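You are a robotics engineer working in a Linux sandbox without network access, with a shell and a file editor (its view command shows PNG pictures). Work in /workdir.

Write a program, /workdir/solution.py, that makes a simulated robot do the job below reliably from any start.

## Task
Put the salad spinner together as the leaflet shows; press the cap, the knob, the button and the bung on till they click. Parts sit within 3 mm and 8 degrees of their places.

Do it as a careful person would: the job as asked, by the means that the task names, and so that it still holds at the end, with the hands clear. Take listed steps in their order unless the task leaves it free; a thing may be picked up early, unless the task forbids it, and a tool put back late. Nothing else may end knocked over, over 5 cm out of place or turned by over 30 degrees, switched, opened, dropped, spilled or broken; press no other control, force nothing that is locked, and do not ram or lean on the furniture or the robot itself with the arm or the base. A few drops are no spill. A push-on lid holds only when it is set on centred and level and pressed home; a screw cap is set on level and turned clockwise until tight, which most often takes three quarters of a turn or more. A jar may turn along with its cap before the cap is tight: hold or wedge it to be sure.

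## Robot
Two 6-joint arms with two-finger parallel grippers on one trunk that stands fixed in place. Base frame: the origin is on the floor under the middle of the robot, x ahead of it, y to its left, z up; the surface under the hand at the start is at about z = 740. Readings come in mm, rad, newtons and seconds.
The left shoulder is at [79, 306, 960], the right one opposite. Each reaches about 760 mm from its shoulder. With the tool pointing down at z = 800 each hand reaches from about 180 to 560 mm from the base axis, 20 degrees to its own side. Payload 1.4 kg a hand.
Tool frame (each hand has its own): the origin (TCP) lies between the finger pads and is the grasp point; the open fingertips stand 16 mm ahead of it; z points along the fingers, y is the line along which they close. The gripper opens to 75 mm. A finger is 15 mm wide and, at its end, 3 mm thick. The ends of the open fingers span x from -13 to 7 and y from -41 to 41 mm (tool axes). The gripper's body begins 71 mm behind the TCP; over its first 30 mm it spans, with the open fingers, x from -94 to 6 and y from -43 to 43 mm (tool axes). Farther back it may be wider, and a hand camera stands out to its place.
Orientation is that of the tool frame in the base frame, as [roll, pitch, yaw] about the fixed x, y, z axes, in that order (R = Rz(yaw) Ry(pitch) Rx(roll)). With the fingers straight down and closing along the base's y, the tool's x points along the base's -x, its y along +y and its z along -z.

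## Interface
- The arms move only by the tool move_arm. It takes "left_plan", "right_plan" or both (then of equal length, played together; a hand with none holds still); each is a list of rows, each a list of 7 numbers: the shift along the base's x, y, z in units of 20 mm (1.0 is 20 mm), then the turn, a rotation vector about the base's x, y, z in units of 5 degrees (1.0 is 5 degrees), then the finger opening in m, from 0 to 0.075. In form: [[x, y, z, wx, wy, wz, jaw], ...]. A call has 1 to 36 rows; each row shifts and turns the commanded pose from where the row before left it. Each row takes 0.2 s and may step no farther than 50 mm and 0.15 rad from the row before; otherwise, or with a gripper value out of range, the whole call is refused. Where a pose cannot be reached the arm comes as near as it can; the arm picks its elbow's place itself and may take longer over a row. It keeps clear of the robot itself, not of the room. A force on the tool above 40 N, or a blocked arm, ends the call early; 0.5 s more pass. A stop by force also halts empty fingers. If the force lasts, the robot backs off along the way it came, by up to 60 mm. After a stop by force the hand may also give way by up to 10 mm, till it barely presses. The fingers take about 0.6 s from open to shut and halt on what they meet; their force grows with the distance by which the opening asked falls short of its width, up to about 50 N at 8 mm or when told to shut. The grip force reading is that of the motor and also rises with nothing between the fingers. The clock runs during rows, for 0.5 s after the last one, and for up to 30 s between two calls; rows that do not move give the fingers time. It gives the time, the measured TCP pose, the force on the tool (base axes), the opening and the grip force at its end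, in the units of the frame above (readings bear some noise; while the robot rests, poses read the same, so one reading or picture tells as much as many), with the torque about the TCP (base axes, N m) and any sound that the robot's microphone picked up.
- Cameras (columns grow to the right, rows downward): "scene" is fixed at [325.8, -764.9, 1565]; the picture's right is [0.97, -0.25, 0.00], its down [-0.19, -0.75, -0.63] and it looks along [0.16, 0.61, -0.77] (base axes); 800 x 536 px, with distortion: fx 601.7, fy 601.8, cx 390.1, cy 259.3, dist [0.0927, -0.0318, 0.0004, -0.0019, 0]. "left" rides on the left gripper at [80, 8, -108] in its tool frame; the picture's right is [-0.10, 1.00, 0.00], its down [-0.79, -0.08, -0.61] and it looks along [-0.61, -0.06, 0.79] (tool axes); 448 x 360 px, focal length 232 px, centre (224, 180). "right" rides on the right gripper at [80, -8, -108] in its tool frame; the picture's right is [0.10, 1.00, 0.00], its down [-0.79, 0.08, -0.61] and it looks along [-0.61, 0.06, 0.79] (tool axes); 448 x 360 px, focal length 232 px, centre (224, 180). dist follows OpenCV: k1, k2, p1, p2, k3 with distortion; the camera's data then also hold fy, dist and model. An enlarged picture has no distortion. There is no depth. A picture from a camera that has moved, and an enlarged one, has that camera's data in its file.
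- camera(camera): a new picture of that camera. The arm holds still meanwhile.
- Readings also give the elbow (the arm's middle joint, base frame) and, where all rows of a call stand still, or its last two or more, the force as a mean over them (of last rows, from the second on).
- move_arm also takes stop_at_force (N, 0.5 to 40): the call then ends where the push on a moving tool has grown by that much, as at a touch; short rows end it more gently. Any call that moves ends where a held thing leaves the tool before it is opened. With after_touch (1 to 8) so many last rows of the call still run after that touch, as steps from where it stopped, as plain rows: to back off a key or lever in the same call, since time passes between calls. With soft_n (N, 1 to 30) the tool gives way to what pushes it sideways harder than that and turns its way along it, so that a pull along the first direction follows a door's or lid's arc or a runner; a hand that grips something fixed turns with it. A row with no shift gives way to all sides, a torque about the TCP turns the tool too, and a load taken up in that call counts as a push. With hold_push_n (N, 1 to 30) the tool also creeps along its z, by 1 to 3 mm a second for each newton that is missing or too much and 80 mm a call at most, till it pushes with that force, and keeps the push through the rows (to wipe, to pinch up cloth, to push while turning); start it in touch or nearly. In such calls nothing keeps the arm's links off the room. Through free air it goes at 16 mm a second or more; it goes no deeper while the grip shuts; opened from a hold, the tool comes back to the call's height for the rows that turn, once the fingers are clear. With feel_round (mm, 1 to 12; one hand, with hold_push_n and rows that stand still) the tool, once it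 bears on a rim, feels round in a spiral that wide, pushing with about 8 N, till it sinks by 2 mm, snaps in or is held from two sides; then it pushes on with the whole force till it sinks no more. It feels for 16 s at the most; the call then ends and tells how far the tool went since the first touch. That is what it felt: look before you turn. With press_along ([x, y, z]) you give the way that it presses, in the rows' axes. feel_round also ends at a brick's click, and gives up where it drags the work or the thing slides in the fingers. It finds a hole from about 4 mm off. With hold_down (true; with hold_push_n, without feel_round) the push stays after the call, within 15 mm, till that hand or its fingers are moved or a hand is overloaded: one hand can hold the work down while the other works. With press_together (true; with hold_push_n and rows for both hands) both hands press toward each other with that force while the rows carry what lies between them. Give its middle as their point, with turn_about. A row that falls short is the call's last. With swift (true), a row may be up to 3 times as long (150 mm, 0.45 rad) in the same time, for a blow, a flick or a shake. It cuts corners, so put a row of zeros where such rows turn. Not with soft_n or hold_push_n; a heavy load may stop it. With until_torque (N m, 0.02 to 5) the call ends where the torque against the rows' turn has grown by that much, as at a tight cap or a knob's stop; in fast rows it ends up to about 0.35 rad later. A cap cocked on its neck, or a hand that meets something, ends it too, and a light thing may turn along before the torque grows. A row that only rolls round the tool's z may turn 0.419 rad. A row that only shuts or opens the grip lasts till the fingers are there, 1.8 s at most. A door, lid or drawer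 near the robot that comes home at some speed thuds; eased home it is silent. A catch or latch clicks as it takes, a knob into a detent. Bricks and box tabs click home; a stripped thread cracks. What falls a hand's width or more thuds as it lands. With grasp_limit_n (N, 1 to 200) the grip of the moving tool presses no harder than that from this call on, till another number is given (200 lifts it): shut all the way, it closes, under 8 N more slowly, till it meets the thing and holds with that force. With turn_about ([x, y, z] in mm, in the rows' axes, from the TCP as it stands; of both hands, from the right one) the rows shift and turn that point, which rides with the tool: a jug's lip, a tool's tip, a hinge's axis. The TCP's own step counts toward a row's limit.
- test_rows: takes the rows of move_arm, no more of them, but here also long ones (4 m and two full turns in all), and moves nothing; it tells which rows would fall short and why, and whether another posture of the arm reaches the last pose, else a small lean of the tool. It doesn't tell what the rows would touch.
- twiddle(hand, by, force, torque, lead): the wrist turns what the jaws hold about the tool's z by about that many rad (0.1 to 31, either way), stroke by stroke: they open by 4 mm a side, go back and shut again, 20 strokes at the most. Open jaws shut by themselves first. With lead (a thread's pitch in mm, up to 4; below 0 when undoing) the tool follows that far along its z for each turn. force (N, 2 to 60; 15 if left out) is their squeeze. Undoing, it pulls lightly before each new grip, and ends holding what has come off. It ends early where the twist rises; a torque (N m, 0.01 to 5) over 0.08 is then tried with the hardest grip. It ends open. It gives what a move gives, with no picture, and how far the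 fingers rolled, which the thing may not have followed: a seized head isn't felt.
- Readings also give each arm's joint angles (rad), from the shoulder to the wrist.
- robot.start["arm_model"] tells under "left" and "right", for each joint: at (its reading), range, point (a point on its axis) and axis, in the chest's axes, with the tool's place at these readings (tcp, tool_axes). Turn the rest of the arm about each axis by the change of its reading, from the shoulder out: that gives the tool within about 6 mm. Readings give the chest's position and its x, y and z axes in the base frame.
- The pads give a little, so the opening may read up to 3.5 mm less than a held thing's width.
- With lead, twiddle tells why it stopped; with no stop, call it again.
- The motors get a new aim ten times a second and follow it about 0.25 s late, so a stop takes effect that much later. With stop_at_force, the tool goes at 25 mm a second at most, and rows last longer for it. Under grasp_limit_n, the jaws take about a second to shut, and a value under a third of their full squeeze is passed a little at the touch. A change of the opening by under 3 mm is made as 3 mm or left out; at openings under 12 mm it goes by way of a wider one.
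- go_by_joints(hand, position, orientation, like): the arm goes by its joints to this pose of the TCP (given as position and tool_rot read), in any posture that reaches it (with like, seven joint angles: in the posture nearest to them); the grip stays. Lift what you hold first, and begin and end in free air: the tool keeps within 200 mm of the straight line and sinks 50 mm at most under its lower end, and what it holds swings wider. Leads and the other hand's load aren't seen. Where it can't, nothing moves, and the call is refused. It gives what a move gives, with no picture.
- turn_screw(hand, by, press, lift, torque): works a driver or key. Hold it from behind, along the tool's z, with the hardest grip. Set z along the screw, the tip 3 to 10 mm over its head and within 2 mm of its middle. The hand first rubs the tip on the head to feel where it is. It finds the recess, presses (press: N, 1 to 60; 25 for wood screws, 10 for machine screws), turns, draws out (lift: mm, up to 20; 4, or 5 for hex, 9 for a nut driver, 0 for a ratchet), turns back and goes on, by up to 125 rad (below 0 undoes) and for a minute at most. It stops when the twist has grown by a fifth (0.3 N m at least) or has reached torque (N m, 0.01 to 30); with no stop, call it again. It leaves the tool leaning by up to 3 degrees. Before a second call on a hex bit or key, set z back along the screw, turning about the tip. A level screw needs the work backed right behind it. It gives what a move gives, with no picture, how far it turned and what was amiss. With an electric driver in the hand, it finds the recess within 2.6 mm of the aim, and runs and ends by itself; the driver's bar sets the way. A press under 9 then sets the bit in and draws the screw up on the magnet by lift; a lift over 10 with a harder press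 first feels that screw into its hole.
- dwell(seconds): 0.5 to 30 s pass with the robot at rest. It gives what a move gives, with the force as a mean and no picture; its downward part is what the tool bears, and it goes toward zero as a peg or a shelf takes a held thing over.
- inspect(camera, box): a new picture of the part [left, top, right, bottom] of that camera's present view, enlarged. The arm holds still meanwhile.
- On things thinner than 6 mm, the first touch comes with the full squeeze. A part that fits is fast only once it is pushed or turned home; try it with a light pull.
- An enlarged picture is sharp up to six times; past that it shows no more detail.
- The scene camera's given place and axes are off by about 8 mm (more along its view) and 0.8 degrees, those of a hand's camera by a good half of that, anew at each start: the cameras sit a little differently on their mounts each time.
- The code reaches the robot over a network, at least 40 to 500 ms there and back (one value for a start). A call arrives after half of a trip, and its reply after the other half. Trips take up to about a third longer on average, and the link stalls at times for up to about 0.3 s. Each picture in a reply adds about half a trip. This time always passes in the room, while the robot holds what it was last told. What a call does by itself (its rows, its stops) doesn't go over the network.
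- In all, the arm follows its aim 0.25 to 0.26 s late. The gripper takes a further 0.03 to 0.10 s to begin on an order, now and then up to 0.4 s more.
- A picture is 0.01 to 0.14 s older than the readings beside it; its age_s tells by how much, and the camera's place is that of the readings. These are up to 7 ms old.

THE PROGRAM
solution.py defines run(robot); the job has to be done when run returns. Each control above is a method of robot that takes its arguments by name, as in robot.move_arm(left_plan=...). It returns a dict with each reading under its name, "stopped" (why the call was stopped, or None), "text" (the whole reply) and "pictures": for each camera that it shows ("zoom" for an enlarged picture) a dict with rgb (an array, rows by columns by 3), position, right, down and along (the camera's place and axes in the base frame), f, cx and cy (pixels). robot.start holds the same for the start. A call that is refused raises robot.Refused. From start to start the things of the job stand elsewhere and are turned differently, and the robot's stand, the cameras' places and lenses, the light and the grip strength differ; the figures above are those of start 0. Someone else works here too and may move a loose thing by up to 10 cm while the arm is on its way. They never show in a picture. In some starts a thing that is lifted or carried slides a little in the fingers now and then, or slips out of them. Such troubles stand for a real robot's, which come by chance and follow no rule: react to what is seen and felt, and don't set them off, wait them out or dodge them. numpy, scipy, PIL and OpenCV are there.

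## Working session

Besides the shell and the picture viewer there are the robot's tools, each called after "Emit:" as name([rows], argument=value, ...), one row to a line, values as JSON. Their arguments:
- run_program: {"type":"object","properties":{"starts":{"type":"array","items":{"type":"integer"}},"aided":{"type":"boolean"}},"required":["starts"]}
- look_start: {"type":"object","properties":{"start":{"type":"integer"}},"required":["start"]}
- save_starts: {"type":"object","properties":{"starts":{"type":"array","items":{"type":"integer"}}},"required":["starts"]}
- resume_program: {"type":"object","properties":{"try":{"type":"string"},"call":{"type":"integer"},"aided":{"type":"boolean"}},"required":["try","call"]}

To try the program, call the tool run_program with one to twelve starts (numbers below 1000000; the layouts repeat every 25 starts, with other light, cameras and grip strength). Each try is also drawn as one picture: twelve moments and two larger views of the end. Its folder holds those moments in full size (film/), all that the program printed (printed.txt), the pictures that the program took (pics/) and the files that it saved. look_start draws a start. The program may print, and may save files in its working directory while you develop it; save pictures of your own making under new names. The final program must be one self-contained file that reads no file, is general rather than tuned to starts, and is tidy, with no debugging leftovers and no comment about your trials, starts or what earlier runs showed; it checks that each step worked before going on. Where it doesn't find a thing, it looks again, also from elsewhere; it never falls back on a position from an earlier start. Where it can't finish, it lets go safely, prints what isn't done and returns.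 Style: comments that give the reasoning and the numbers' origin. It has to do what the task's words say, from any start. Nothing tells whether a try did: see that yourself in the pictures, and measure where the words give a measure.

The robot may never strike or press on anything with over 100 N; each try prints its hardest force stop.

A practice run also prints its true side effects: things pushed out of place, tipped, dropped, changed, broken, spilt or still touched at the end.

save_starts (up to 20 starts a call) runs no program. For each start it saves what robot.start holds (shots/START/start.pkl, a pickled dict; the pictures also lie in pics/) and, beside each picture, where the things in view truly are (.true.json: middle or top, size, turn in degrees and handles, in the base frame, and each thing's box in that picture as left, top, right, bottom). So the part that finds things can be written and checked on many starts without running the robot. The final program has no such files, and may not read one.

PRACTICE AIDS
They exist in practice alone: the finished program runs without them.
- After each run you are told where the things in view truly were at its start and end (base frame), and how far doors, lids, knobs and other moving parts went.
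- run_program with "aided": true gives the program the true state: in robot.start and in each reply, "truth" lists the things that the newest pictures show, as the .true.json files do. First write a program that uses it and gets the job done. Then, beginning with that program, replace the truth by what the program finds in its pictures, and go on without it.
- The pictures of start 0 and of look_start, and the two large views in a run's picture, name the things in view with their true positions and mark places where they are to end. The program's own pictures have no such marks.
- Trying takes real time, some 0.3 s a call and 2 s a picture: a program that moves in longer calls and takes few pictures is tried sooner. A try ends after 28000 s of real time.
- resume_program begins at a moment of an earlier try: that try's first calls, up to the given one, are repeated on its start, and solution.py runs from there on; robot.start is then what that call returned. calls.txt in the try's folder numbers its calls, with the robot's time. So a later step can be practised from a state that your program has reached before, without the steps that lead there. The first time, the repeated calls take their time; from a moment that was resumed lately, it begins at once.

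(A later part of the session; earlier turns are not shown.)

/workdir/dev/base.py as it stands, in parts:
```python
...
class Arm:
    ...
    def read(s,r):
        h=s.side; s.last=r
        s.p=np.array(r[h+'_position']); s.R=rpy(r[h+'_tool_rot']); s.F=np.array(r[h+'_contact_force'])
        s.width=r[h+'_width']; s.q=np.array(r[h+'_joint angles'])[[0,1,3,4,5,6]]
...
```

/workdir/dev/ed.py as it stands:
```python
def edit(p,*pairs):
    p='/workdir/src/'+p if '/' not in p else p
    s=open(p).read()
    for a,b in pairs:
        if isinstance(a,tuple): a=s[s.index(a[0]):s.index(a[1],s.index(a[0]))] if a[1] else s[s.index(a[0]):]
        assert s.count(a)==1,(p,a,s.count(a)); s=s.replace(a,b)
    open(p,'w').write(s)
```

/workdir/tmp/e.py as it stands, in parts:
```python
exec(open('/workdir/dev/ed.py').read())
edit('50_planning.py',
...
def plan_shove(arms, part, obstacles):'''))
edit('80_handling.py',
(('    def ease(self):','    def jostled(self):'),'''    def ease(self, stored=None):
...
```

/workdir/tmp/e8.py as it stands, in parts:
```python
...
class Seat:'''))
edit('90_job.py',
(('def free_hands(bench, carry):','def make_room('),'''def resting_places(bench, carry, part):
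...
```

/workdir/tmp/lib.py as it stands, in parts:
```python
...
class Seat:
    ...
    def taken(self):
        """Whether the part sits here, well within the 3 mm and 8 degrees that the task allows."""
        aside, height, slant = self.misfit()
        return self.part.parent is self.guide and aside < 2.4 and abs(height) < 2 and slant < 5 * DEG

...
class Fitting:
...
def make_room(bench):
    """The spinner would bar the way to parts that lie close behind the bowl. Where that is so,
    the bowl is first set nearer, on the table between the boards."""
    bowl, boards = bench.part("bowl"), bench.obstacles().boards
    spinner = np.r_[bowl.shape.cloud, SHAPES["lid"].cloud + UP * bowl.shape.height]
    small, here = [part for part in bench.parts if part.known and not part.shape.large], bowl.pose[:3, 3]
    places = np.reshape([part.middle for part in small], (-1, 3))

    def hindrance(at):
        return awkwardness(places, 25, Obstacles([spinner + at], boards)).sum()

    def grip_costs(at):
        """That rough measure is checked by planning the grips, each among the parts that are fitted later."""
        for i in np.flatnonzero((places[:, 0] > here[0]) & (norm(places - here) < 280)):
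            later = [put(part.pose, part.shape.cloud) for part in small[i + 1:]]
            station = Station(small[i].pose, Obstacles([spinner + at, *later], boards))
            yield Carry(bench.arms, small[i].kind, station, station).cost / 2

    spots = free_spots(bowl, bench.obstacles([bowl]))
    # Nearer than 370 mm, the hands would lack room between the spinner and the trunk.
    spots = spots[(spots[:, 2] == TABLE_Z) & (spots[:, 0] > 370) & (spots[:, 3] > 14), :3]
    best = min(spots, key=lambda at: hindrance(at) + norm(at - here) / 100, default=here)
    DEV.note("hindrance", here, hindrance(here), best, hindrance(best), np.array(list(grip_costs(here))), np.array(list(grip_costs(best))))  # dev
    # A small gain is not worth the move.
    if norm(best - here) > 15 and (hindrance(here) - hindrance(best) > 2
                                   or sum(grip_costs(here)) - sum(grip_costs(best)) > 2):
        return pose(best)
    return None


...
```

```bash
cd /workdir && python3 - <<'EOF'
exec(open('/workdir/dev/ed.py').read())
edit('80_handling.py',
('''        """Whether the part sits here, well within the 3 mm and 8 degrees that the task allows."""''',
'''        """Whether the part sits here, well within the 3 mm and 8 degrees that the task allows.
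        It cannot truly be below its seat, so more is put down to the measurement on that side."""'''),
("aside < 2.4 and abs(height) < 2 and slant","aside < 2.4 and -3.5 < height < 2.4 and slant"))
edit('90_job.py',(", np.array(list(grip_costs(here))), np.array(list(grip_costs(best))))  # dev",")  # dev"))
EOF
python3 dev/build.py --final --lib; python3 dev/names.py tmp/lib.py | grep -v "UNDEFINED top" | head; python3 dev/build.py --final; grep -c DEV solution.py; awk 'length>120' solution.py | wc -l; cp solution.py tmp/final_044.py; rm -rf tmp/src_044; cp -r src tmp/src_044; python3 dev/build.py --lib; diff tmp/final_043.py solution.py
```

```text
/workdir/tmp/lib.py 2689 lines
unused top []
unused local edges {'eye'}
unused attrs set()
/workdir/solution.py 2689 lines
0
0
/workdir/tmp/lib.py 2861 lines
2061c2061,2062
<         """Whether the part sits here, well within the 3 mm and 8 degrees that the task allows."""
---
>         """Whether the part sits here, well within the 3 mm and 8 degrees that the task allows.
>         It cannot truly be below its seat, so more is put down to the measurement on that side."""
2063c2064
<         return self.part.parent is self.guide and aside < 2.4 and abs(height) < 2 and slant < 5 * DEG
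---
>         return self.part.parent is self.guide and aside < 2.4 and -3.5 < height < 2.4 and slant < 5 * DEG
2548c2549,2550
<     small = np.array([part.middle for part in bench.parts if part.known and not part.shape.large]).reshape(-1, 3)
---
>     small, here = [part for part in bench.parts if part.known and not part.shape.large], bowl.pose[:3, 3]
>     places = np.reshape([part.middle for part in small], (-1, 3))
2551c2553,2560
<         return awkwardness(small, 25, Obstacles([spinner + at], boards)).sum()
---
>         return awkwardness(places, 25, Obstacles([spinner + at], boards)).sum()
> 
>     def grip_costs(at):
>         """That rough measure is checked by planning the grips, each among the parts that are fitted later."""
>         for i in np.flatnonzero((places[:, 0] > here[0]) & (norm(places - here) < 280)):
>             later = [put(part.pose, part.shape.cloud) for part in small[i + 1:]]
>             station = Station(small[i].pose, Obstacles([spinner + at, *later], boards))
>             yield Carry(bench.arms, small[i].kind, station, station).cost / 2
2556d2564
<     here = bowl.pose[:3, 3]
2558c2566,2570
<     return pose(best) if hindrance(best) < hindrance(here) - 2 else None  # a small gain is not worth the move
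---
>     # A small gain is not worth the move.
>     if norm(best - here) > 15 and (hindrance(here) - hindrance(best) > 2
>                                    or sum(grip_costs(here)) - sum(grip_costs(best)) > 2):
>         return pose(best)
>     return None
```

Emit:
run_program(starts=[192,193,194,195,196,211])

```text
start 192: the program ran to its end; ended at 1218 s after 1024 calls; force stops 0; side effects: none; picture: runs/044_start192/film.png
truly, at the start (base frame, mm): spinner bowl middle [508.0, 140.0, 790.0], turned -90.0 degrees; spinner basket middle [576.0, 493.0, 787.0], turned -88.0 degrees; drive plate middle [425.0, 363.0, 785.0], turned -88.0 degrees; spinner lid middle [570.0, -183.0, 761.0], turned -90.0 degrees; small gear middle [630.0, -39.0, 757.0], turned 83.0 degrees; planet gear middle [598.0, 17.0, 756.0], turned -59.0 degrees; planet gear middle [461.0, 19.0, 755.0], turned -35.0 degrees; planet gear middle [329.0, -122.0, 754.0], turned 110.0 degrees; crank wheel middle [403.0, -249.0, 768.0], turned -162.0 degrees; spacer collar middle [428.0, -69.0, 752.0], turned -157.0 degrees; brake plunger middle [577.0, 260.0, 751.0], turned 119.0 degrees; centre cap middle [378.0, -98.0, 755.0], turned -90.0 degrees; crank knob middle [689.0, 209.0, 751.0], turned -15.0 degrees; brake button middle [441.0, 536.0, 759.0], turned -88.0 degrees; bung middle [376.0, 491.0, 759.0], turned -118.0 degrees; checked napkin middle [437.0, -421.0, 765.0], its own corners [[418.0, -481.0, 741.0], [520.0, -410.0, 742.0], [496.0, -481.0, 787.0], [344.0, -435.0, 741.0]], 17% lying open
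truly, at the end (base frame, mm): spinner bowl middle [396.0, 147.0, 790.0], turned -99.0 degrees; spinner lid middle [397.0, 148.0, 846.0], turned -91.0 degrees; crank wheel middle [397.0, 148.0, 864.0], turned -139.0 degrees; spacer collar middle [397.0, 148.0, 885.0], turned -119.0 degrees; centre cap middle [397.0, 147.0, 898.0], turned -67.0 degrees; crank knob middle [372.0, 126.0, 894.0], turned -127.0 degrees; brake button middle [397.0, 221.0, 861.0], turned 173.0 degrees; bung middle [395.0, 75.0, 858.0], turned 172.0 degrees
Fitting the planet: the planet is not where it was.
The salad spinner is put together.

start 193: the program ran to its end; ended at 1245 s after 898 calls; force stops 0; side effects: none; picture: runs/044_start193/film.png
truly, at the start (base frame, mm): spinner bowl middle [469.0, -62.0, 790.0], turned -87.0 degrees; spinner basket middle [572.0, 292.0, 787.0], turned 9.0 degrees; drive plate middle [363.0, 153.0, 785.0], turned -93.0 degrees; spinner lid middle [520.0, -383.0, 761.0], turned -90.0 degrees; small gear middle [618.0, -206.0, 757.0], turned -155.0 degrees; planet gear middle [552.0, -232.0, 757.0], turned 119.0 degrees; planet gear middle [450.0, -206.0, 757.0], turned 141.0 degrees; planet gear middle [312.0, -194.0, 757.0], turned -33.0 degrees; crank wheel middle [350.0, -413.0, 768.0], turned -90.0 degrees; spacer collar middle [349.0, -254.0, 752.0], turned 179.0 degrees; brake plunger middle [527.0, 89.0, 759.0], turned -63.0 degrees; centre cap middle [439.0, -262.0, 755.0], turned 97.0 degrees; crank knob middle [591.0, 88.0, 759.0], turned 68.0 degrees; brake button middle [327.0, 279.0, 759.0], turned -72.0 degrees; bung middle [329.0, 355.0, 759.0], turned -61.0 degrees; gear board middle [458.0,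 -338.0, 744.0], turned -90.0 degrees
truly, at the end (base frame, mm): spinner bowl middle [373.0, -40.0, 790.0], turned -78.0 degrees; spinner lid middle [373.0, -39.0, 846.0], turned -91.0 degrees; crank wheel middle [373.0, -38.0, 864.0], turned -144.0 degrees; spacer collar middle [373.0, -38.0, 885.0], turned -167.0 degrees; centre cap middle [373.0, -39.0, 898.0], turned 135.0 degrees; crank knob middle [345.0, -58.0, 894.0], turned -61.0 degrees; brake button middle [374.0, 34.0, 861.0], turned -104.0 degrees; bung middle [371.0, -112.0, 857.0], turned -153.0 degrees; checked napkin middle [387.0, -621.0, 765.0], its own corners [[368.0, -681.0, 741.0], [470.0, -610.0, 742.0], [446.0, -681.0, 787.0], [294.0, -635.0, 741.0]], 17% lying open
Fitting the planet: the planet is not where it was.
The salad spinner is put together.

start 194: the program ran to its end; ended at 978 s after 833 calls; force stops 0; side effects: none; picture: runs/044_start194/film.png
truly, at the start (base frame, mm): spinner bowl middle [458.0, -10.0, 790.0], turned -90.0 degrees; spinner basket middle [586.0, 343.0, 787.0], turned -89.0 degrees; drive plate middle [327.0, 188.0, 785.0], turned -10.0 degrees; spinner lid middle [520.0, -333.0, 761.0], turned -90.0 degrees; small gear middle [588.0, -178.0, 757.0], turned -90.0 degrees; planet gear middle [540.0, -154.0, 757.0], turned 130.0 degrees; planet gear middle [479.0, -161.0, 757.0], turned 29.0 degrees; planet gear middle [360.0, -189.0, 757.0], turned -98.0 degrees; crank wheel middle [329.0, -359.0, 768.0], turned 14.0 degrees; spacer collar middle [383.0, -258.0, 752.0], turned -90.0 degrees; brake plunger middle [596.0, 12.0, 751.0], turned 115.0 degrees; centre cap middle [427.0, -205.0, 755.0], turned -150.0 degrees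; crank knob middle [617.0, 86.0, 751.0], turned 57.0 degrees; brake button middle [335.0, 335.0, 759.0], turned -173.0 degrees; bung middle [397.0, 330.0, 759.0], turned 157.0 degrees; gear board middle [458.0, -288.0, 744.0], turned -90.0 degrees
truly, at the end (base frame, mm): spinner bowl middle [377.0, -35.0, 790.0], turned -95.0 degrees; spinner lid middle [378.0, -34.0, 846.0], turned -91.0 degrees; crank wheel middle [379.0, -33.0, 864.0], turned -140.0 degrees; spacer collar middle [379.0, -33.0, 885.0], turned -50.0 degrees; centre cap middle [378.0, -34.0, 898.0], turned -90.0 degrees; crank knob middle [352.0, -55.0, 894.0], turned -86.0 degrees; brake button middle [379.0, 39.0, 861.0], turned 86.0 degrees; bung middle [378.0, -107.0, 858.0], turned 116.0 degrees; checked napkin middle [387.0, -571.0, 765.0], its own corners [[368.0, -631.0, 741.0], [470.0, -560.0, 742.0], [446.0, -631.0, 787.0], [294.0, -585.0, 741.0]], 17% lying open
Fitting the cap: the cap is not where it was.
The salad spinner is put together.

start 195: the program ran to its end; ended at 1321 s after 894 calls; force stops 0; side effects: none; picture: runs/044_start195/film.png
truly, at the start (base frame, mm): spinner bowl middle [510.0, 42.0, 790.0], turned -95.0 degrees; spinner basket middle [632.0, 419.0, 787.0], turned 148.0 degrees; drive plate middle [432.0, 258.0, 785.0], turned -88.0 degrees; spinner lid middle [570.0, -283.0, 761.0], turned -90.0 degrees; small gear middle [648.0, -99.0, 757.0], turned -121.0 degrees; planet gear middle [573.0, -128.0, 757.0], turned -90.0 degrees; planet gear middle [346.0, -137.0, 757.0], turned -32.0 degrees; planet gear middle [485.0, -103.0, 757.0], turned 80.0 degrees; crank wheel middle [399.0, -303.0, 768.0], turned -170.0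 degrees; spacer collar middle [492.0, -152.0, 752.0], turned 66.0 degrees; brake plunger middle [630.0, 84.0, 751.0], turned -71.0 degrees; centre cap middle [378.0, -198.0, 755.0], turned -90.0 degrees; crank knob middle [632.0, 118.0, 751.0], turned -30.0 degrees; brake button middle [460.0, 480.0, 757.0], turned -86.0 degrees; bung middle [360.0, 465.0, 759.0], turned -176.0 degrees; gear board middle [508.0, -238.0, 744.0], turned -90.0 degrees
truly, at the end (base frame, mm): spinner bowl middle [401.0, 30.0, 790.0], turned -105.0 degrees; spinner lid middle [401.0, 30.0, 846.0], turned -92.0 degrees; crank wheel middle [401.0, 30.0, 864.0], turned -145.0 degrees; spacer collar middle [400.0, 31.0, 885.0], turned 88.0 degrees; centre cap middle [401.0, 30.0, 898.0], turned -69.0 degrees; crank knob middle [373.0, 10.0, 894.0], turned 89.0 degrees; brake button middle [404.0, 103.0, 861.0], turned 152.0 degrees; bung middle [398.0, -43.0, 858.0], turned 77.0 degrees; checked napkin middle [437.0, -521.0, 765.0], its own corners [[418.0, -581.0, 741.0], [520.0, -510.0, 742.0], [496.0, -581.0, 787.0], [344.0, -535.0, 741.0]], 17% lying open
Fitting the bung: the fingers did not get the bung.
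Fitting the bung: the bung is not where it seemed to be.
The salad spinner is put together.

start 196: the program ran to its end; ended at 1368 s after 1093 calls; force stops 0; side effects: none; picture: runs/044_start196/film.png
truly, at the start (base frame, mm): spinner bowl middle [510.0, 34.0, 790.0], turned -88.0 degrees; spinner basket middle [645.0, 409.0, 787.0], turned -12.0 degrees; drive plate middle [363.0, 236.0, 785.0], turned 9.0 degrees; spinner lid middle [570.0, -283.0, 761.0], turned -90.0 degrees; small gear middle [668.0, -93.0, 757.0], turned -177.0 degrees; planet gear middle [579.0, -104.0, 757.0], turned -160.0 degrees; planet gear middle [353.0, -164.0, 757.0], turned 78.0 degrees; planet gear middle [416.0, -103.0, 757.0], turned -7.0 degrees; crank wheel middle [366.0, -303.0, 768.0], turned -154.0 degrees; spacer collar middle [437.0, -171.0, 752.0], turned 64.0 degrees; brake plunger middle [638.0, 80.0, 751.0], turned 89.0 degrees; centre cap middle [427.0, -211.0, 755.0], turned 175.0 degrees; crank knob middle [592.0, 177.0, 758.0], turned -103.0 degrees; brake button middle [437.0, 384.0, 759.0], turned -28.0 degrees; bung middle [367.0, 441.0, 759.0], turned -69.0 degrees; gear board middle [508.0, -238.0, 744.0], turned -90.0 degrees
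truly, at the end (base frame, mm): spinner bowl middle [397.0, 46.0, 790.0], turned -94.0 degrees; spinner lid middle [395.0, 47.0, 846.0], turned -91.0 degrees; crank wheel middle [396.0, 45.0, 864.0], turned -162.0 degrees; spacer collar middle [396.0, 45.0, 885.0], turned 62.0 degrees; centre cap middle [396.0, 46.0, 898.0], turned -155.0 degrees; crank knob middle [364.0, 35.0, 894.0], turned 140.0 degrees; brake button middle [397.0, 120.0, 861.0], turned -98.0 degrees; bung middle [394.0, -26.0, 858.0], turned -141.0 degrees; checked napkin middle [437.0, -521.0, 765.0], its own corners [[418.0, -581.0, 741.0], [520.0, -509.0, 742.0], [496.0, -581.0, 787.0], [345.0, -535.0, 741.0]], 17% lying open
Fitting the knob: the knob does not go onto its place.
The salad spinner is put together.

start 211: the program ran to its end; ended at 995 s after 857 calls; force stops 0; side effects: none; picture: runs/044_start211/film.png
truly, at the start (base frame, mm): spinner bowl middle [508.0, -110.0, 790.0], turned -90.0 degrees; spinner basket middle [586.0, 230.0, 787.0], turned -90.0 degrees; drive plate middle [430.0, 106.0, 785.0], turned -90.0 degrees; spinner lid middle [570.0, -433.0, 761.0], turned -90.0 degrees; small gear middle [671.0, -274.0, 757.0], turned -105.0 degrees; planet gear middle [595.0, -292.0, 757.0], turned 25.0 degrees; planet gear middle [449.0, -228.0, 754.0], turned -10.0 degrees; planet gear middle [379.0, -252.0, 757.0], turned -54.0 degrees; crank wheel middle [384.0, -444.0, 768.0], turned 43.0 degrees; spacer collar middle [434.0, -294.0, 752.0], turned 140.0 degrees; brake plunger middle [645.0, -80.0, 751.0], turned 120.0 degrees; centre cap middle [378.0, -348.0, 755.0], turned -90.0 degrees; crank knob middle [666.0, -55.0, 751.0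], turned 145.0 degrees; brake button middle [421.0, 291.0, 759.0], turned -48.0 degrees; bung middle [356.0, 249.0, 759.0], turned -139.0 degrees; gear board middle [508.0, -388.0, 744.0], turned -90.0 degrees
truly, at the end (base frame, mm): spinner bowl middle [410.0, -62.0, 790.0], turned -74.0 degrees; spinner lid middle [410.0, -61.0, 846.0], turned -90.0 degrees; crank wheel middle [411.0, -62.0, 864.0], turned -146.0 degrees; spacer collar middle [411.0, -62.0, 885.0], turned 174.0 degrees; centre cap middle [411.0, -61.0, 898.0], turned -57.0 degrees; crank knob middle [383.0, -81.0, 894.0], turned 151.0 degrees; brake button middle [410.0, 12.0, 861.0], turned -108.0 degrees; bung middle [411.0, -134.0, 858.0], turned 161.0 degrees; checked napkin middle [437.0, -671.0, 765.0], its own corners [[418.0, -731.0, 741.0], [520.0, -660.0, 742.0], [496.0, -731.0, 787.0], [344.0, -685.0, 741.0]], 17% lying open
Fitting the lid: the lid is not where it was.
The salad spinner is put together.
```

View /workdir/runs/044_start196/film.png

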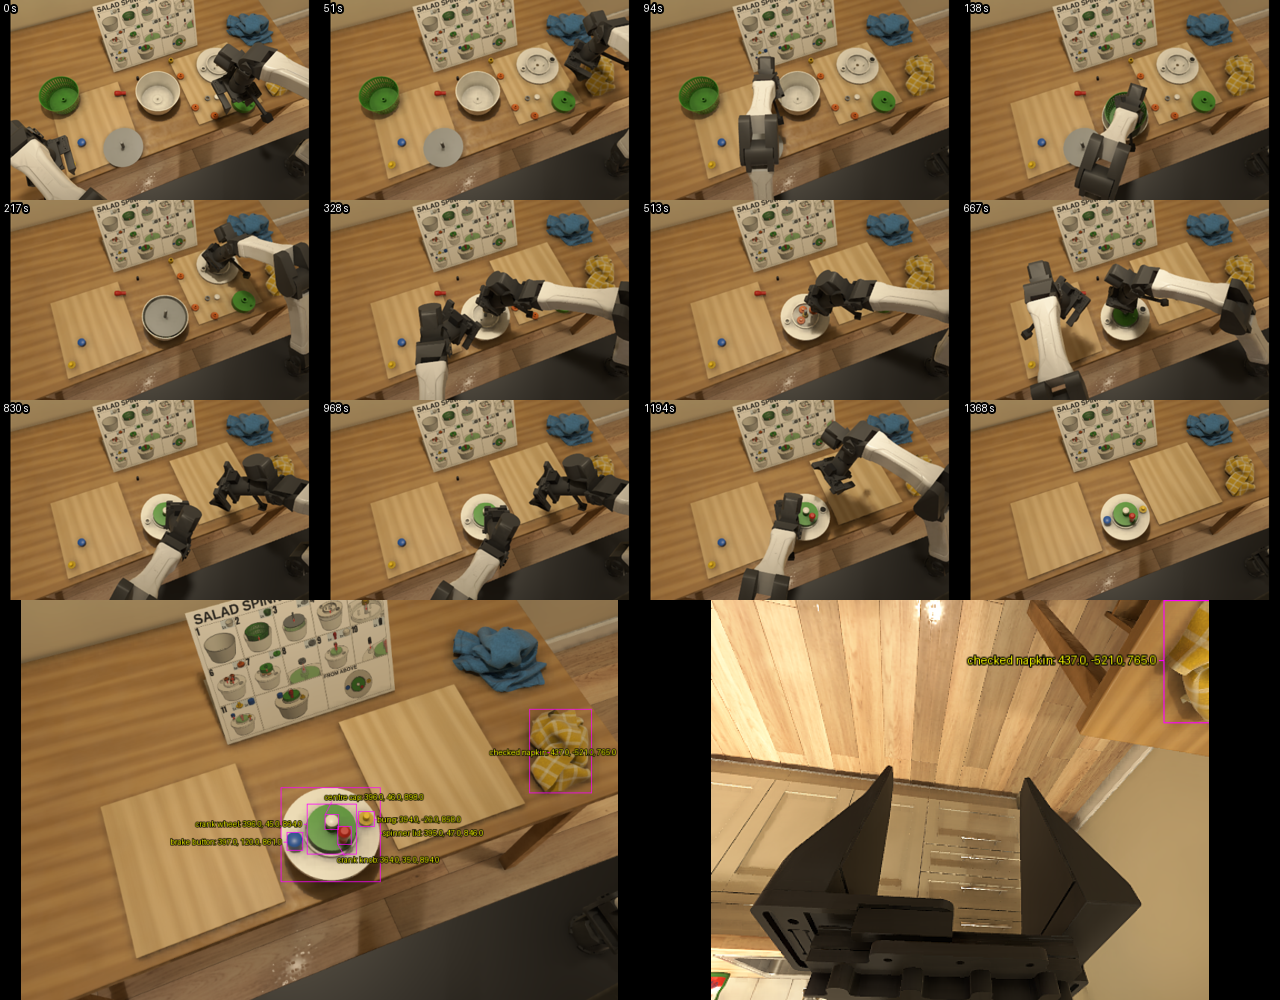

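```bash
cd /workdir; cmp solution.py tmp/final_044.py && cmp solution.py runs/044_start196/solution.py && echo same; df -h /workdir | tail -1
```

```text
same
/dev/vda        252G   16G   66G  19% /
```

Emit:
run_program(starts=[197,198,199,200,201,207])

```text
start 197: the program ran to its end; ended at 1394 s after 964 calls; force stops 0; side effects: none; picture: runs/045_start197/film.png
truly, at the start (base frame, mm): spinner bowl middle [408.0, -10.0, 790.0], turned -90.0 degrees; spinner basket middle [486.0, 330.0, 787.0], turned -90.0 degrees; drive plate middle [330.0, 206.0, 785.0], turned -90.0 degrees; spinner lid middle [470.0, -333.0, 761.0], turned -90.0 degrees; small gear middle [516.0, -180.0, 757.0], turned 3.0 degrees; planet gear middle [613.0, -326.0, 749.0], turned -171.0 degrees; planet gear middle [320.0, -130.0, 755.0], turned 74.0 degrees; planet gear middle [397.0, -150.0, 757.0], turned 160.0 degrees; crank wheel middle [247.0, -374.0, 768.0], turned -173.0 degrees; spacer collar middle [327.0, -202.0, 752.0], turned 35.0 degrees; brake plunger middle [560.0, 55.0, 751.0], turned -144.0 degrees; centre cap middle [278.0, -248.0, 755.0], turned -90.0 degrees; crank knob middle [465.0, 110.0, 754.0], turned -139.0 degrees; brake button middle [370.0, 353.0, 759.0], turned 154.0 degrees; bung middle [283.0, 417.0, 759.0], turned -156.0 degrees; gear board middle [408.0, -288.0, 744.0], turned -90.0 degrees
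truly, at the end (base frame, mm): spinner bowl middle [408.0, -11.0, 790.0], turned -89.0 degrees; spinner lid middle [409.0, -11.0, 846.0], turned -87.0 degrees; crank wheel middle [410.0, -11.0, 864.0], turned -156.0 degrees; spacer collar middle [410.0, -11.0, 885.0], turned 31.0 degrees; centre cap middle [409.0, -11.0, 898.0], turned -41.0 degrees; crank knob middle [379.0, -25.0, 894.0], turned -133.0 degrees; brake button middle [405.0, 62.0, 861.0], turned 78.0 degrees; bung middle [413.0, -84.0, 858.0], turned 78.0 degrees; checked napkin middle [337.0, -571.0, 765.0], its own corners [[318.0, -631.0, 741.0], [420.0, -560.0, 742.0], [396.0, -631.0, 787.0], [244.0, -585.0, 741.0]], 17% lying open
Fitting the planet: the fingers did not get the planet.
Fitting the knob: the hand has met something on its way to the knob.
The salad spinner is put together.

start 198: the program ran to its end; ended at 1374 s after 951 calls; force stops 0; side effects: none; picture: runs/045_start198/film.png
truly, at the start (base frame, mm): spinner bowl middle [522.0, 240.0, 790.0], turned 88.0 degrees; spinner basket middle [586.0, 580.0, 787.0], turned -90.0 degrees; drive plate middle [430.0, 456.0, 785.0], turned -90.0 degrees; spinner lid middle [570.0, -83.0, 761.0], turned -90.0 degrees; small gear middle [596.0, 138.0, 750.0], turned 4.0 degrees; planet gear middle [575.0, 52.0, 757.0], turned 43.0 degrees; planet gear middle [435.0, 63.0, 757.0], turned 133.0 degrees; planet gear middle [374.0, 104.0, 757.0], turned 96.0 degrees; crank wheel middle [361.0, -92.0, 768.0], turned 160.0 degrees; spacer collar middle [424.0, -186.0, 752.0], turned -110.0 degrees; brake plunger middle [655.0, 361.0, 751.0], turned 128.0 degrees; centre cap middle [378.0, 2.0, 755.0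], turned -90.0 degrees; crank knob middle [555.0, 391.0, 759.0], turned -35.0 degrees; brake button middle [473.0, 659.0, 759.0], turned 67.0 degrees; bung middle [360.0, 582.0, 759.0], turned 40.0 degrees; gear board middle [508.0, -38.0, 744.0], turned -90.0 degrees
truly, at the end (base frame, mm): spinner bowl middle [495.0, 259.0, 790.0], turned 94.0 degrees; spinner lid middle [494.0, 260.0, 846.0], turned -90.0 degrees; crank wheel middle [495.0, 261.0, 864.0], turned -146.0 degrees; spacer collar middle [495.0, 260.0, 885.0], turned -73.0 degrees; centre cap middle [495.0, 260.0, 898.0], turned -27.0 degrees; crank knob middle [467.0, 241.0, 894.0], turned -124.0 degrees; brake button middle [495.0, 333.0, 861.0], turned 86.0 degrees; bung middle [494.0, 187.0, 858.0], turned 10.0 degrees
Fitting the cap: the cap slipped out of the fingers.
The salad spinner is put together.

start 199: the program ran to its end; ended at 147 s after 103 calls; force stops 0; side effects: none; picture: runs/045_start199/film.png
truly, at the start (base frame, mm): spinner bowl middle [508.0, -60.0, 790.0], turned -90.0 degrees; spinner basket middle [586.0, 280.0, 787.0], turned -90.0 degrees; drive plate middle [379.0, 161.0, 785.0], turned -101.0 degrees; spinner lid middle [570.0, -383.0, 761.0], turned -90.0 degrees; small gear middle [726.0, -345.0, 749.0], turned 67.0 degrees; planet gear middle [574.0, -250.0, 757.0], turned 27.0 degrees; planet gear middle [508.0, -228.0, 757.0], turned -90.0 degrees; planet gear middle [330.0, -301.0, 754.0], turned -128.0 degrees; crank wheel middle [349.0, -439.0, 768.0], turned -82.0 degrees; spacer collar middle [371.0, -246.0, 752.0], turned -40.0 degrees; centre cap middle [378.0, -298.0, 755.0], turned -90.0 degrees; crank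 knob middle [664.0, -22.0, 751.0], turned -160.0 degrees; brake button middle [358.0, 340.0, 759.0], turned 26.0 degrees; bung middle [382.0, 290.0, 759.0], turned -10.0 degrees; gear board middle [508.0, -338.0, 744.0], turned -90.0 degrees; basket board middle [508.0, 218.0, 744.0], turned -90.0 degrees
truly, at the end (base frame, mm): spinner bowl middle [508.0, -60.0, 790.0], turned -90.0 degrees; spinner basket middle [586.0, 280.0, 787.0], turned -90.0 degrees; spinner lid middle [570.0, -383.0, 761.0], turned -90.0 degrees; small gear middle [726.0, -345.0, 749.0], turned 67.0 degrees; planet gear middle [574.0, -250.0, 757.0], turned 27.0 degrees; planet gear middle [508.0, -228.0, 757.0], turned -90.0 degrees; crank wheel middle [349.0, -439.0, 768.0], turned -82.0 degrees; centre cap middle [378.0, -298.0, 755.0], turned -90.0 degrees; crank knob middle [664.0, -22.0, 751.0], turned -160.0 degrees; checked napkin middle [437.0, -621.0, 765.0], its own corners [[418.0, -681.0, 741.0], [520.0, -610.0, 742.0], [496.0, -681.0, 787.0], [344.0, -635.0, 741.0]], 17% lying open
Giving up: not all of the large parts are to be seen.
Not seen to be in place: basket, plate, lid, sun, planet, planet, planet, wheel, collar, cap, knob, plunger, button, bung.

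start 200: the program ran to its end; ended at 1537 s after 1216 calls; force stops 0; side effects: none; picture: runs/045_start200/film.png
truly, at the start (base frame, mm): spinner bowl middle [508.0, -60.0, 790.0], turned -90.0 degrees; spinner basket middle [654.0, 301.0, 787.0], turned -57.0 degrees; drive plate middle [430.0, 156.0, 785.0], turned -90.0 degrees; spinner lid middle [570.0, -383.0, 761.0], turned -90.0 degrees; small gear middle [629.0, -192.0, 757.0], turned -168.0 degrees; planet gear middle [625.0, -234.0, 757.0], turned 8.0 degrees; planet gear middle [341.0, -239.0, 757.0], turned 1.0 degrees; planet gear middle [402.0, -217.0, 757.0], turned 171.0 degrees; crank wheel middle [391.0, -454.0, 768.0], turned -98.0 degrees; spacer collar middle [448.0, -305.0, 752.0], turned 109.0 degrees; brake plunger middle [667.0, -26.0, 751.0], turned -83.0 degrees; centre cap middle [378.0, -298.0, 755.0], turned -90.0 degrees; crank knob middle [656.0, 55.0, 754.0], turned -27.0 degrees; brake button middle [370.0, 343.0, 759.0], turned -66.0 degrees; bung middle [414.0, 280.0, 759.0], turned -179.0 degrees; gear board middle [508.0, -338.0, 744.0], turned -90.0 degrees
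truly, at the end (base frame, mm): spinner bowl middle [412.0, -56.0, 790.0], turned -88.0 degrees; spinner lid middle [412.0, -55.0, 846.0], turned -87.0 degrees; crank wheel middle [412.0, -55.0, 864.0], turned -145.0 degrees; spacer collar middle [412.0, -55.0, 885.0], turned -176.0 degrees; centre cap middle [412.0, -54.0, 898.0], turned -61.0 degrees; crank knob middle [385.0, -74.0, 894.0], turned 21.0 degrees; brake button middle [409.0, 18.0, 861.0], turned -144.0 degrees; bung middle [416.0, -128.0, 857.0], turned 142.0 degrees; checked napkin middle [437.0, -621.0, 765.0], its own corners [[418.0, -681.0, 741.0], [520.0, -610.0, 742.0], [496.0, -681.0, 787.0], [344.0, -635.0, 741.0]], 17% lying open
Fitting the collar: the collar slipped out of the fingers.
Fitting the knob: the knob slipped out of the fingers.
Fitting the plunger: the plunger is not where it was.
Fitting the plunger: the hand has met something on its way to the plunger.
Fitting the plunger: the plunger has slid to the fingertips.
Fitting the plunger: the hand has met something on its way to the plunger.
Fitting the plunger: the hand has met something on its way to the plunger.
The salad spinner is put together.

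start 201: the program ran to its end; ended at 1244 s after 1132 calls; force stops 0; side effects: none; picture: runs/045_start201/film.png
truly, at the start (base frame, mm): spinner bowl middle [508.0, 40.0, 790.0], turned -90.0 degrees; spinner basket middle [586.0, 380.0, 787.0], turned -90.0 degrees; drive plate middle [430.0, 256.0, 785.0], turned -90.0 degrees; spinner lid middle [570.0, -283.0, 761.0], turned -90.0 degrees; small gear middle [617.0, -115.0, 757.0], turned 20.0 degrees; planet gear middle [573.0, -128.0, 757.0], turned -90.0 degrees; planet gear middle [498.0, -118.0, 757.0], turned -8.0 degrees; planet gear middle [428.0, -91.0, 757.0], turned 43.0 degrees; crank wheel middle [386.0, -325.0, 768.0], turned 119.0 degrees; spacer collar middle [433.0, -208.0, 752.0], turned -90.0 degrees; centre cap middle [373.0, -142.0, 755.0], turned -52.0 degrees; crank knob middle [638.0, 160.0, 754.0], turned -140.0 degrees; brake button middle [453.0, 428.0, 759.0], turned -90.0 degrees; bung middle [367.0, 460.0, 759.0], turned -176.0 degrees; gear board middle [508.0, -238.0, 744.0], turned -90.0 degrees; basket board middle [508.0, 318.0, 744.0], turned -90.0 degrees
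truly, at the end (base frame, mm): spinner bowl middle [414.0, 46.0, 790.0], turned -91.0 degrees; spinner lid middle [415.0, 47.0, 846.0], turned -99.0 degrees; crank wheel middle [416.0, 47.0, 864.0], turned -140.0 degrees; spacer collar middle [416.0, 47.0, 885.0], turned -65.0 degrees; centre cap middle [416.0, 47.0, 898.0], turned -46.0 degrees; crank knob middle [390.0, 25.0, 894.0], turned -156.0 degrees; brake button middle [427.0, 119.0, 861.0], turned 171.0 degrees; bung middle [403.0, -25.0, 858.0], turned 104.0 degrees; checked napkin middle [437.0, -521.0, 765.0], its own corners [[418.0, -581.0, 741.0], [520.0, -510.0, 742.0], [496.0, -581.0, 787.0], [344.0, -535.0, 741.0]], 17% lying open
Fitting the lid: the lid does not go onto its place.
Fitting the wheel: the wheel is not where it was.
The salad spinner is put together.

start 207: the program ran to its end; ended at 1004 s after 902 calls; force stops 0; side effects: none; picture: runs/045_start207/film.png
truly, at the start (base frame, mm): spinner bowl middle [520.0, 39.0, 790.0], turned -88.0 degrees; spinner basket middle [634.0, 405.0, 787.0], turned 38.0 degrees; drive plate middle [392.0, 240.0, 785.0], turned -87.0 degrees; spinner lid middle [570.0, -283.0, 761.0], turned -90.0 degrees; small gear middle [637.0, -100.0, 757.0], turned 159.0 degrees; planet gear middle [573.0, -128.0, 757.0], turned -90.0 degrees; planet gear middle [496.0, -99.0, 757.0], turned 11.0 degrees; planet gear middle [375.0, -98.0, 757.0], turned 111.0 degrees; crank wheel middle [384.0, -292.0, 768.0], turned 93.0 degrees; spacer collar middle [433.0, -208.0, 752.0], turned -90.0 degrees; brake plunger middle [572.0, 156.0, 751.0], turned -50.0 degrees; centre cap middle [418.0, -399.0, 752.0], turned -49.0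 degrees; crank knob middle [653.0, 80.0, 751.0], turned -103.0 degrees; brake button middle [404.0, 476.0, 757.0], turned -76.0 degrees; bung middle [452.0, 403.0, 759.0], turned -180.0 degrees; gear board middle [508.0, -238.0, 744.0], turned -90.0 degrees
truly, at the end (base frame, mm): spinner bowl middle [410.0, 46.0, 790.0], turned -89.0 degrees; spinner lid middle [410.0, 48.0, 846.0], turned -91.0 degrees; crank wheel middle [411.0, 48.0, 864.0], turned -139.0 degrees; spacer collar middle [411.0, 48.0, 885.0], turned -54.0 degrees; centre cap middle [411.0, 47.0, 898.0], turned 80.0 degrees; crank knob middle [385.0, 26.0, 894.0], turned -147.0 degrees; brake button middle [411.0, 121.0, 861.0], turned 173.0 degrees; bung middle [409.0, -25.0, 858.0], turned 129.0 degrees; checked napkin middle [437.0, -520.0, 764.0], its own corners [[418.0, -581.0, 741.0], [520.0, -510.0, 742.0], [496.0, -580.0, 788.0], [343.0, -534.0, 741.0]], 17% lying open
Moving the bowl: the bowl is not where it was.
The salad spinner is put together.
```

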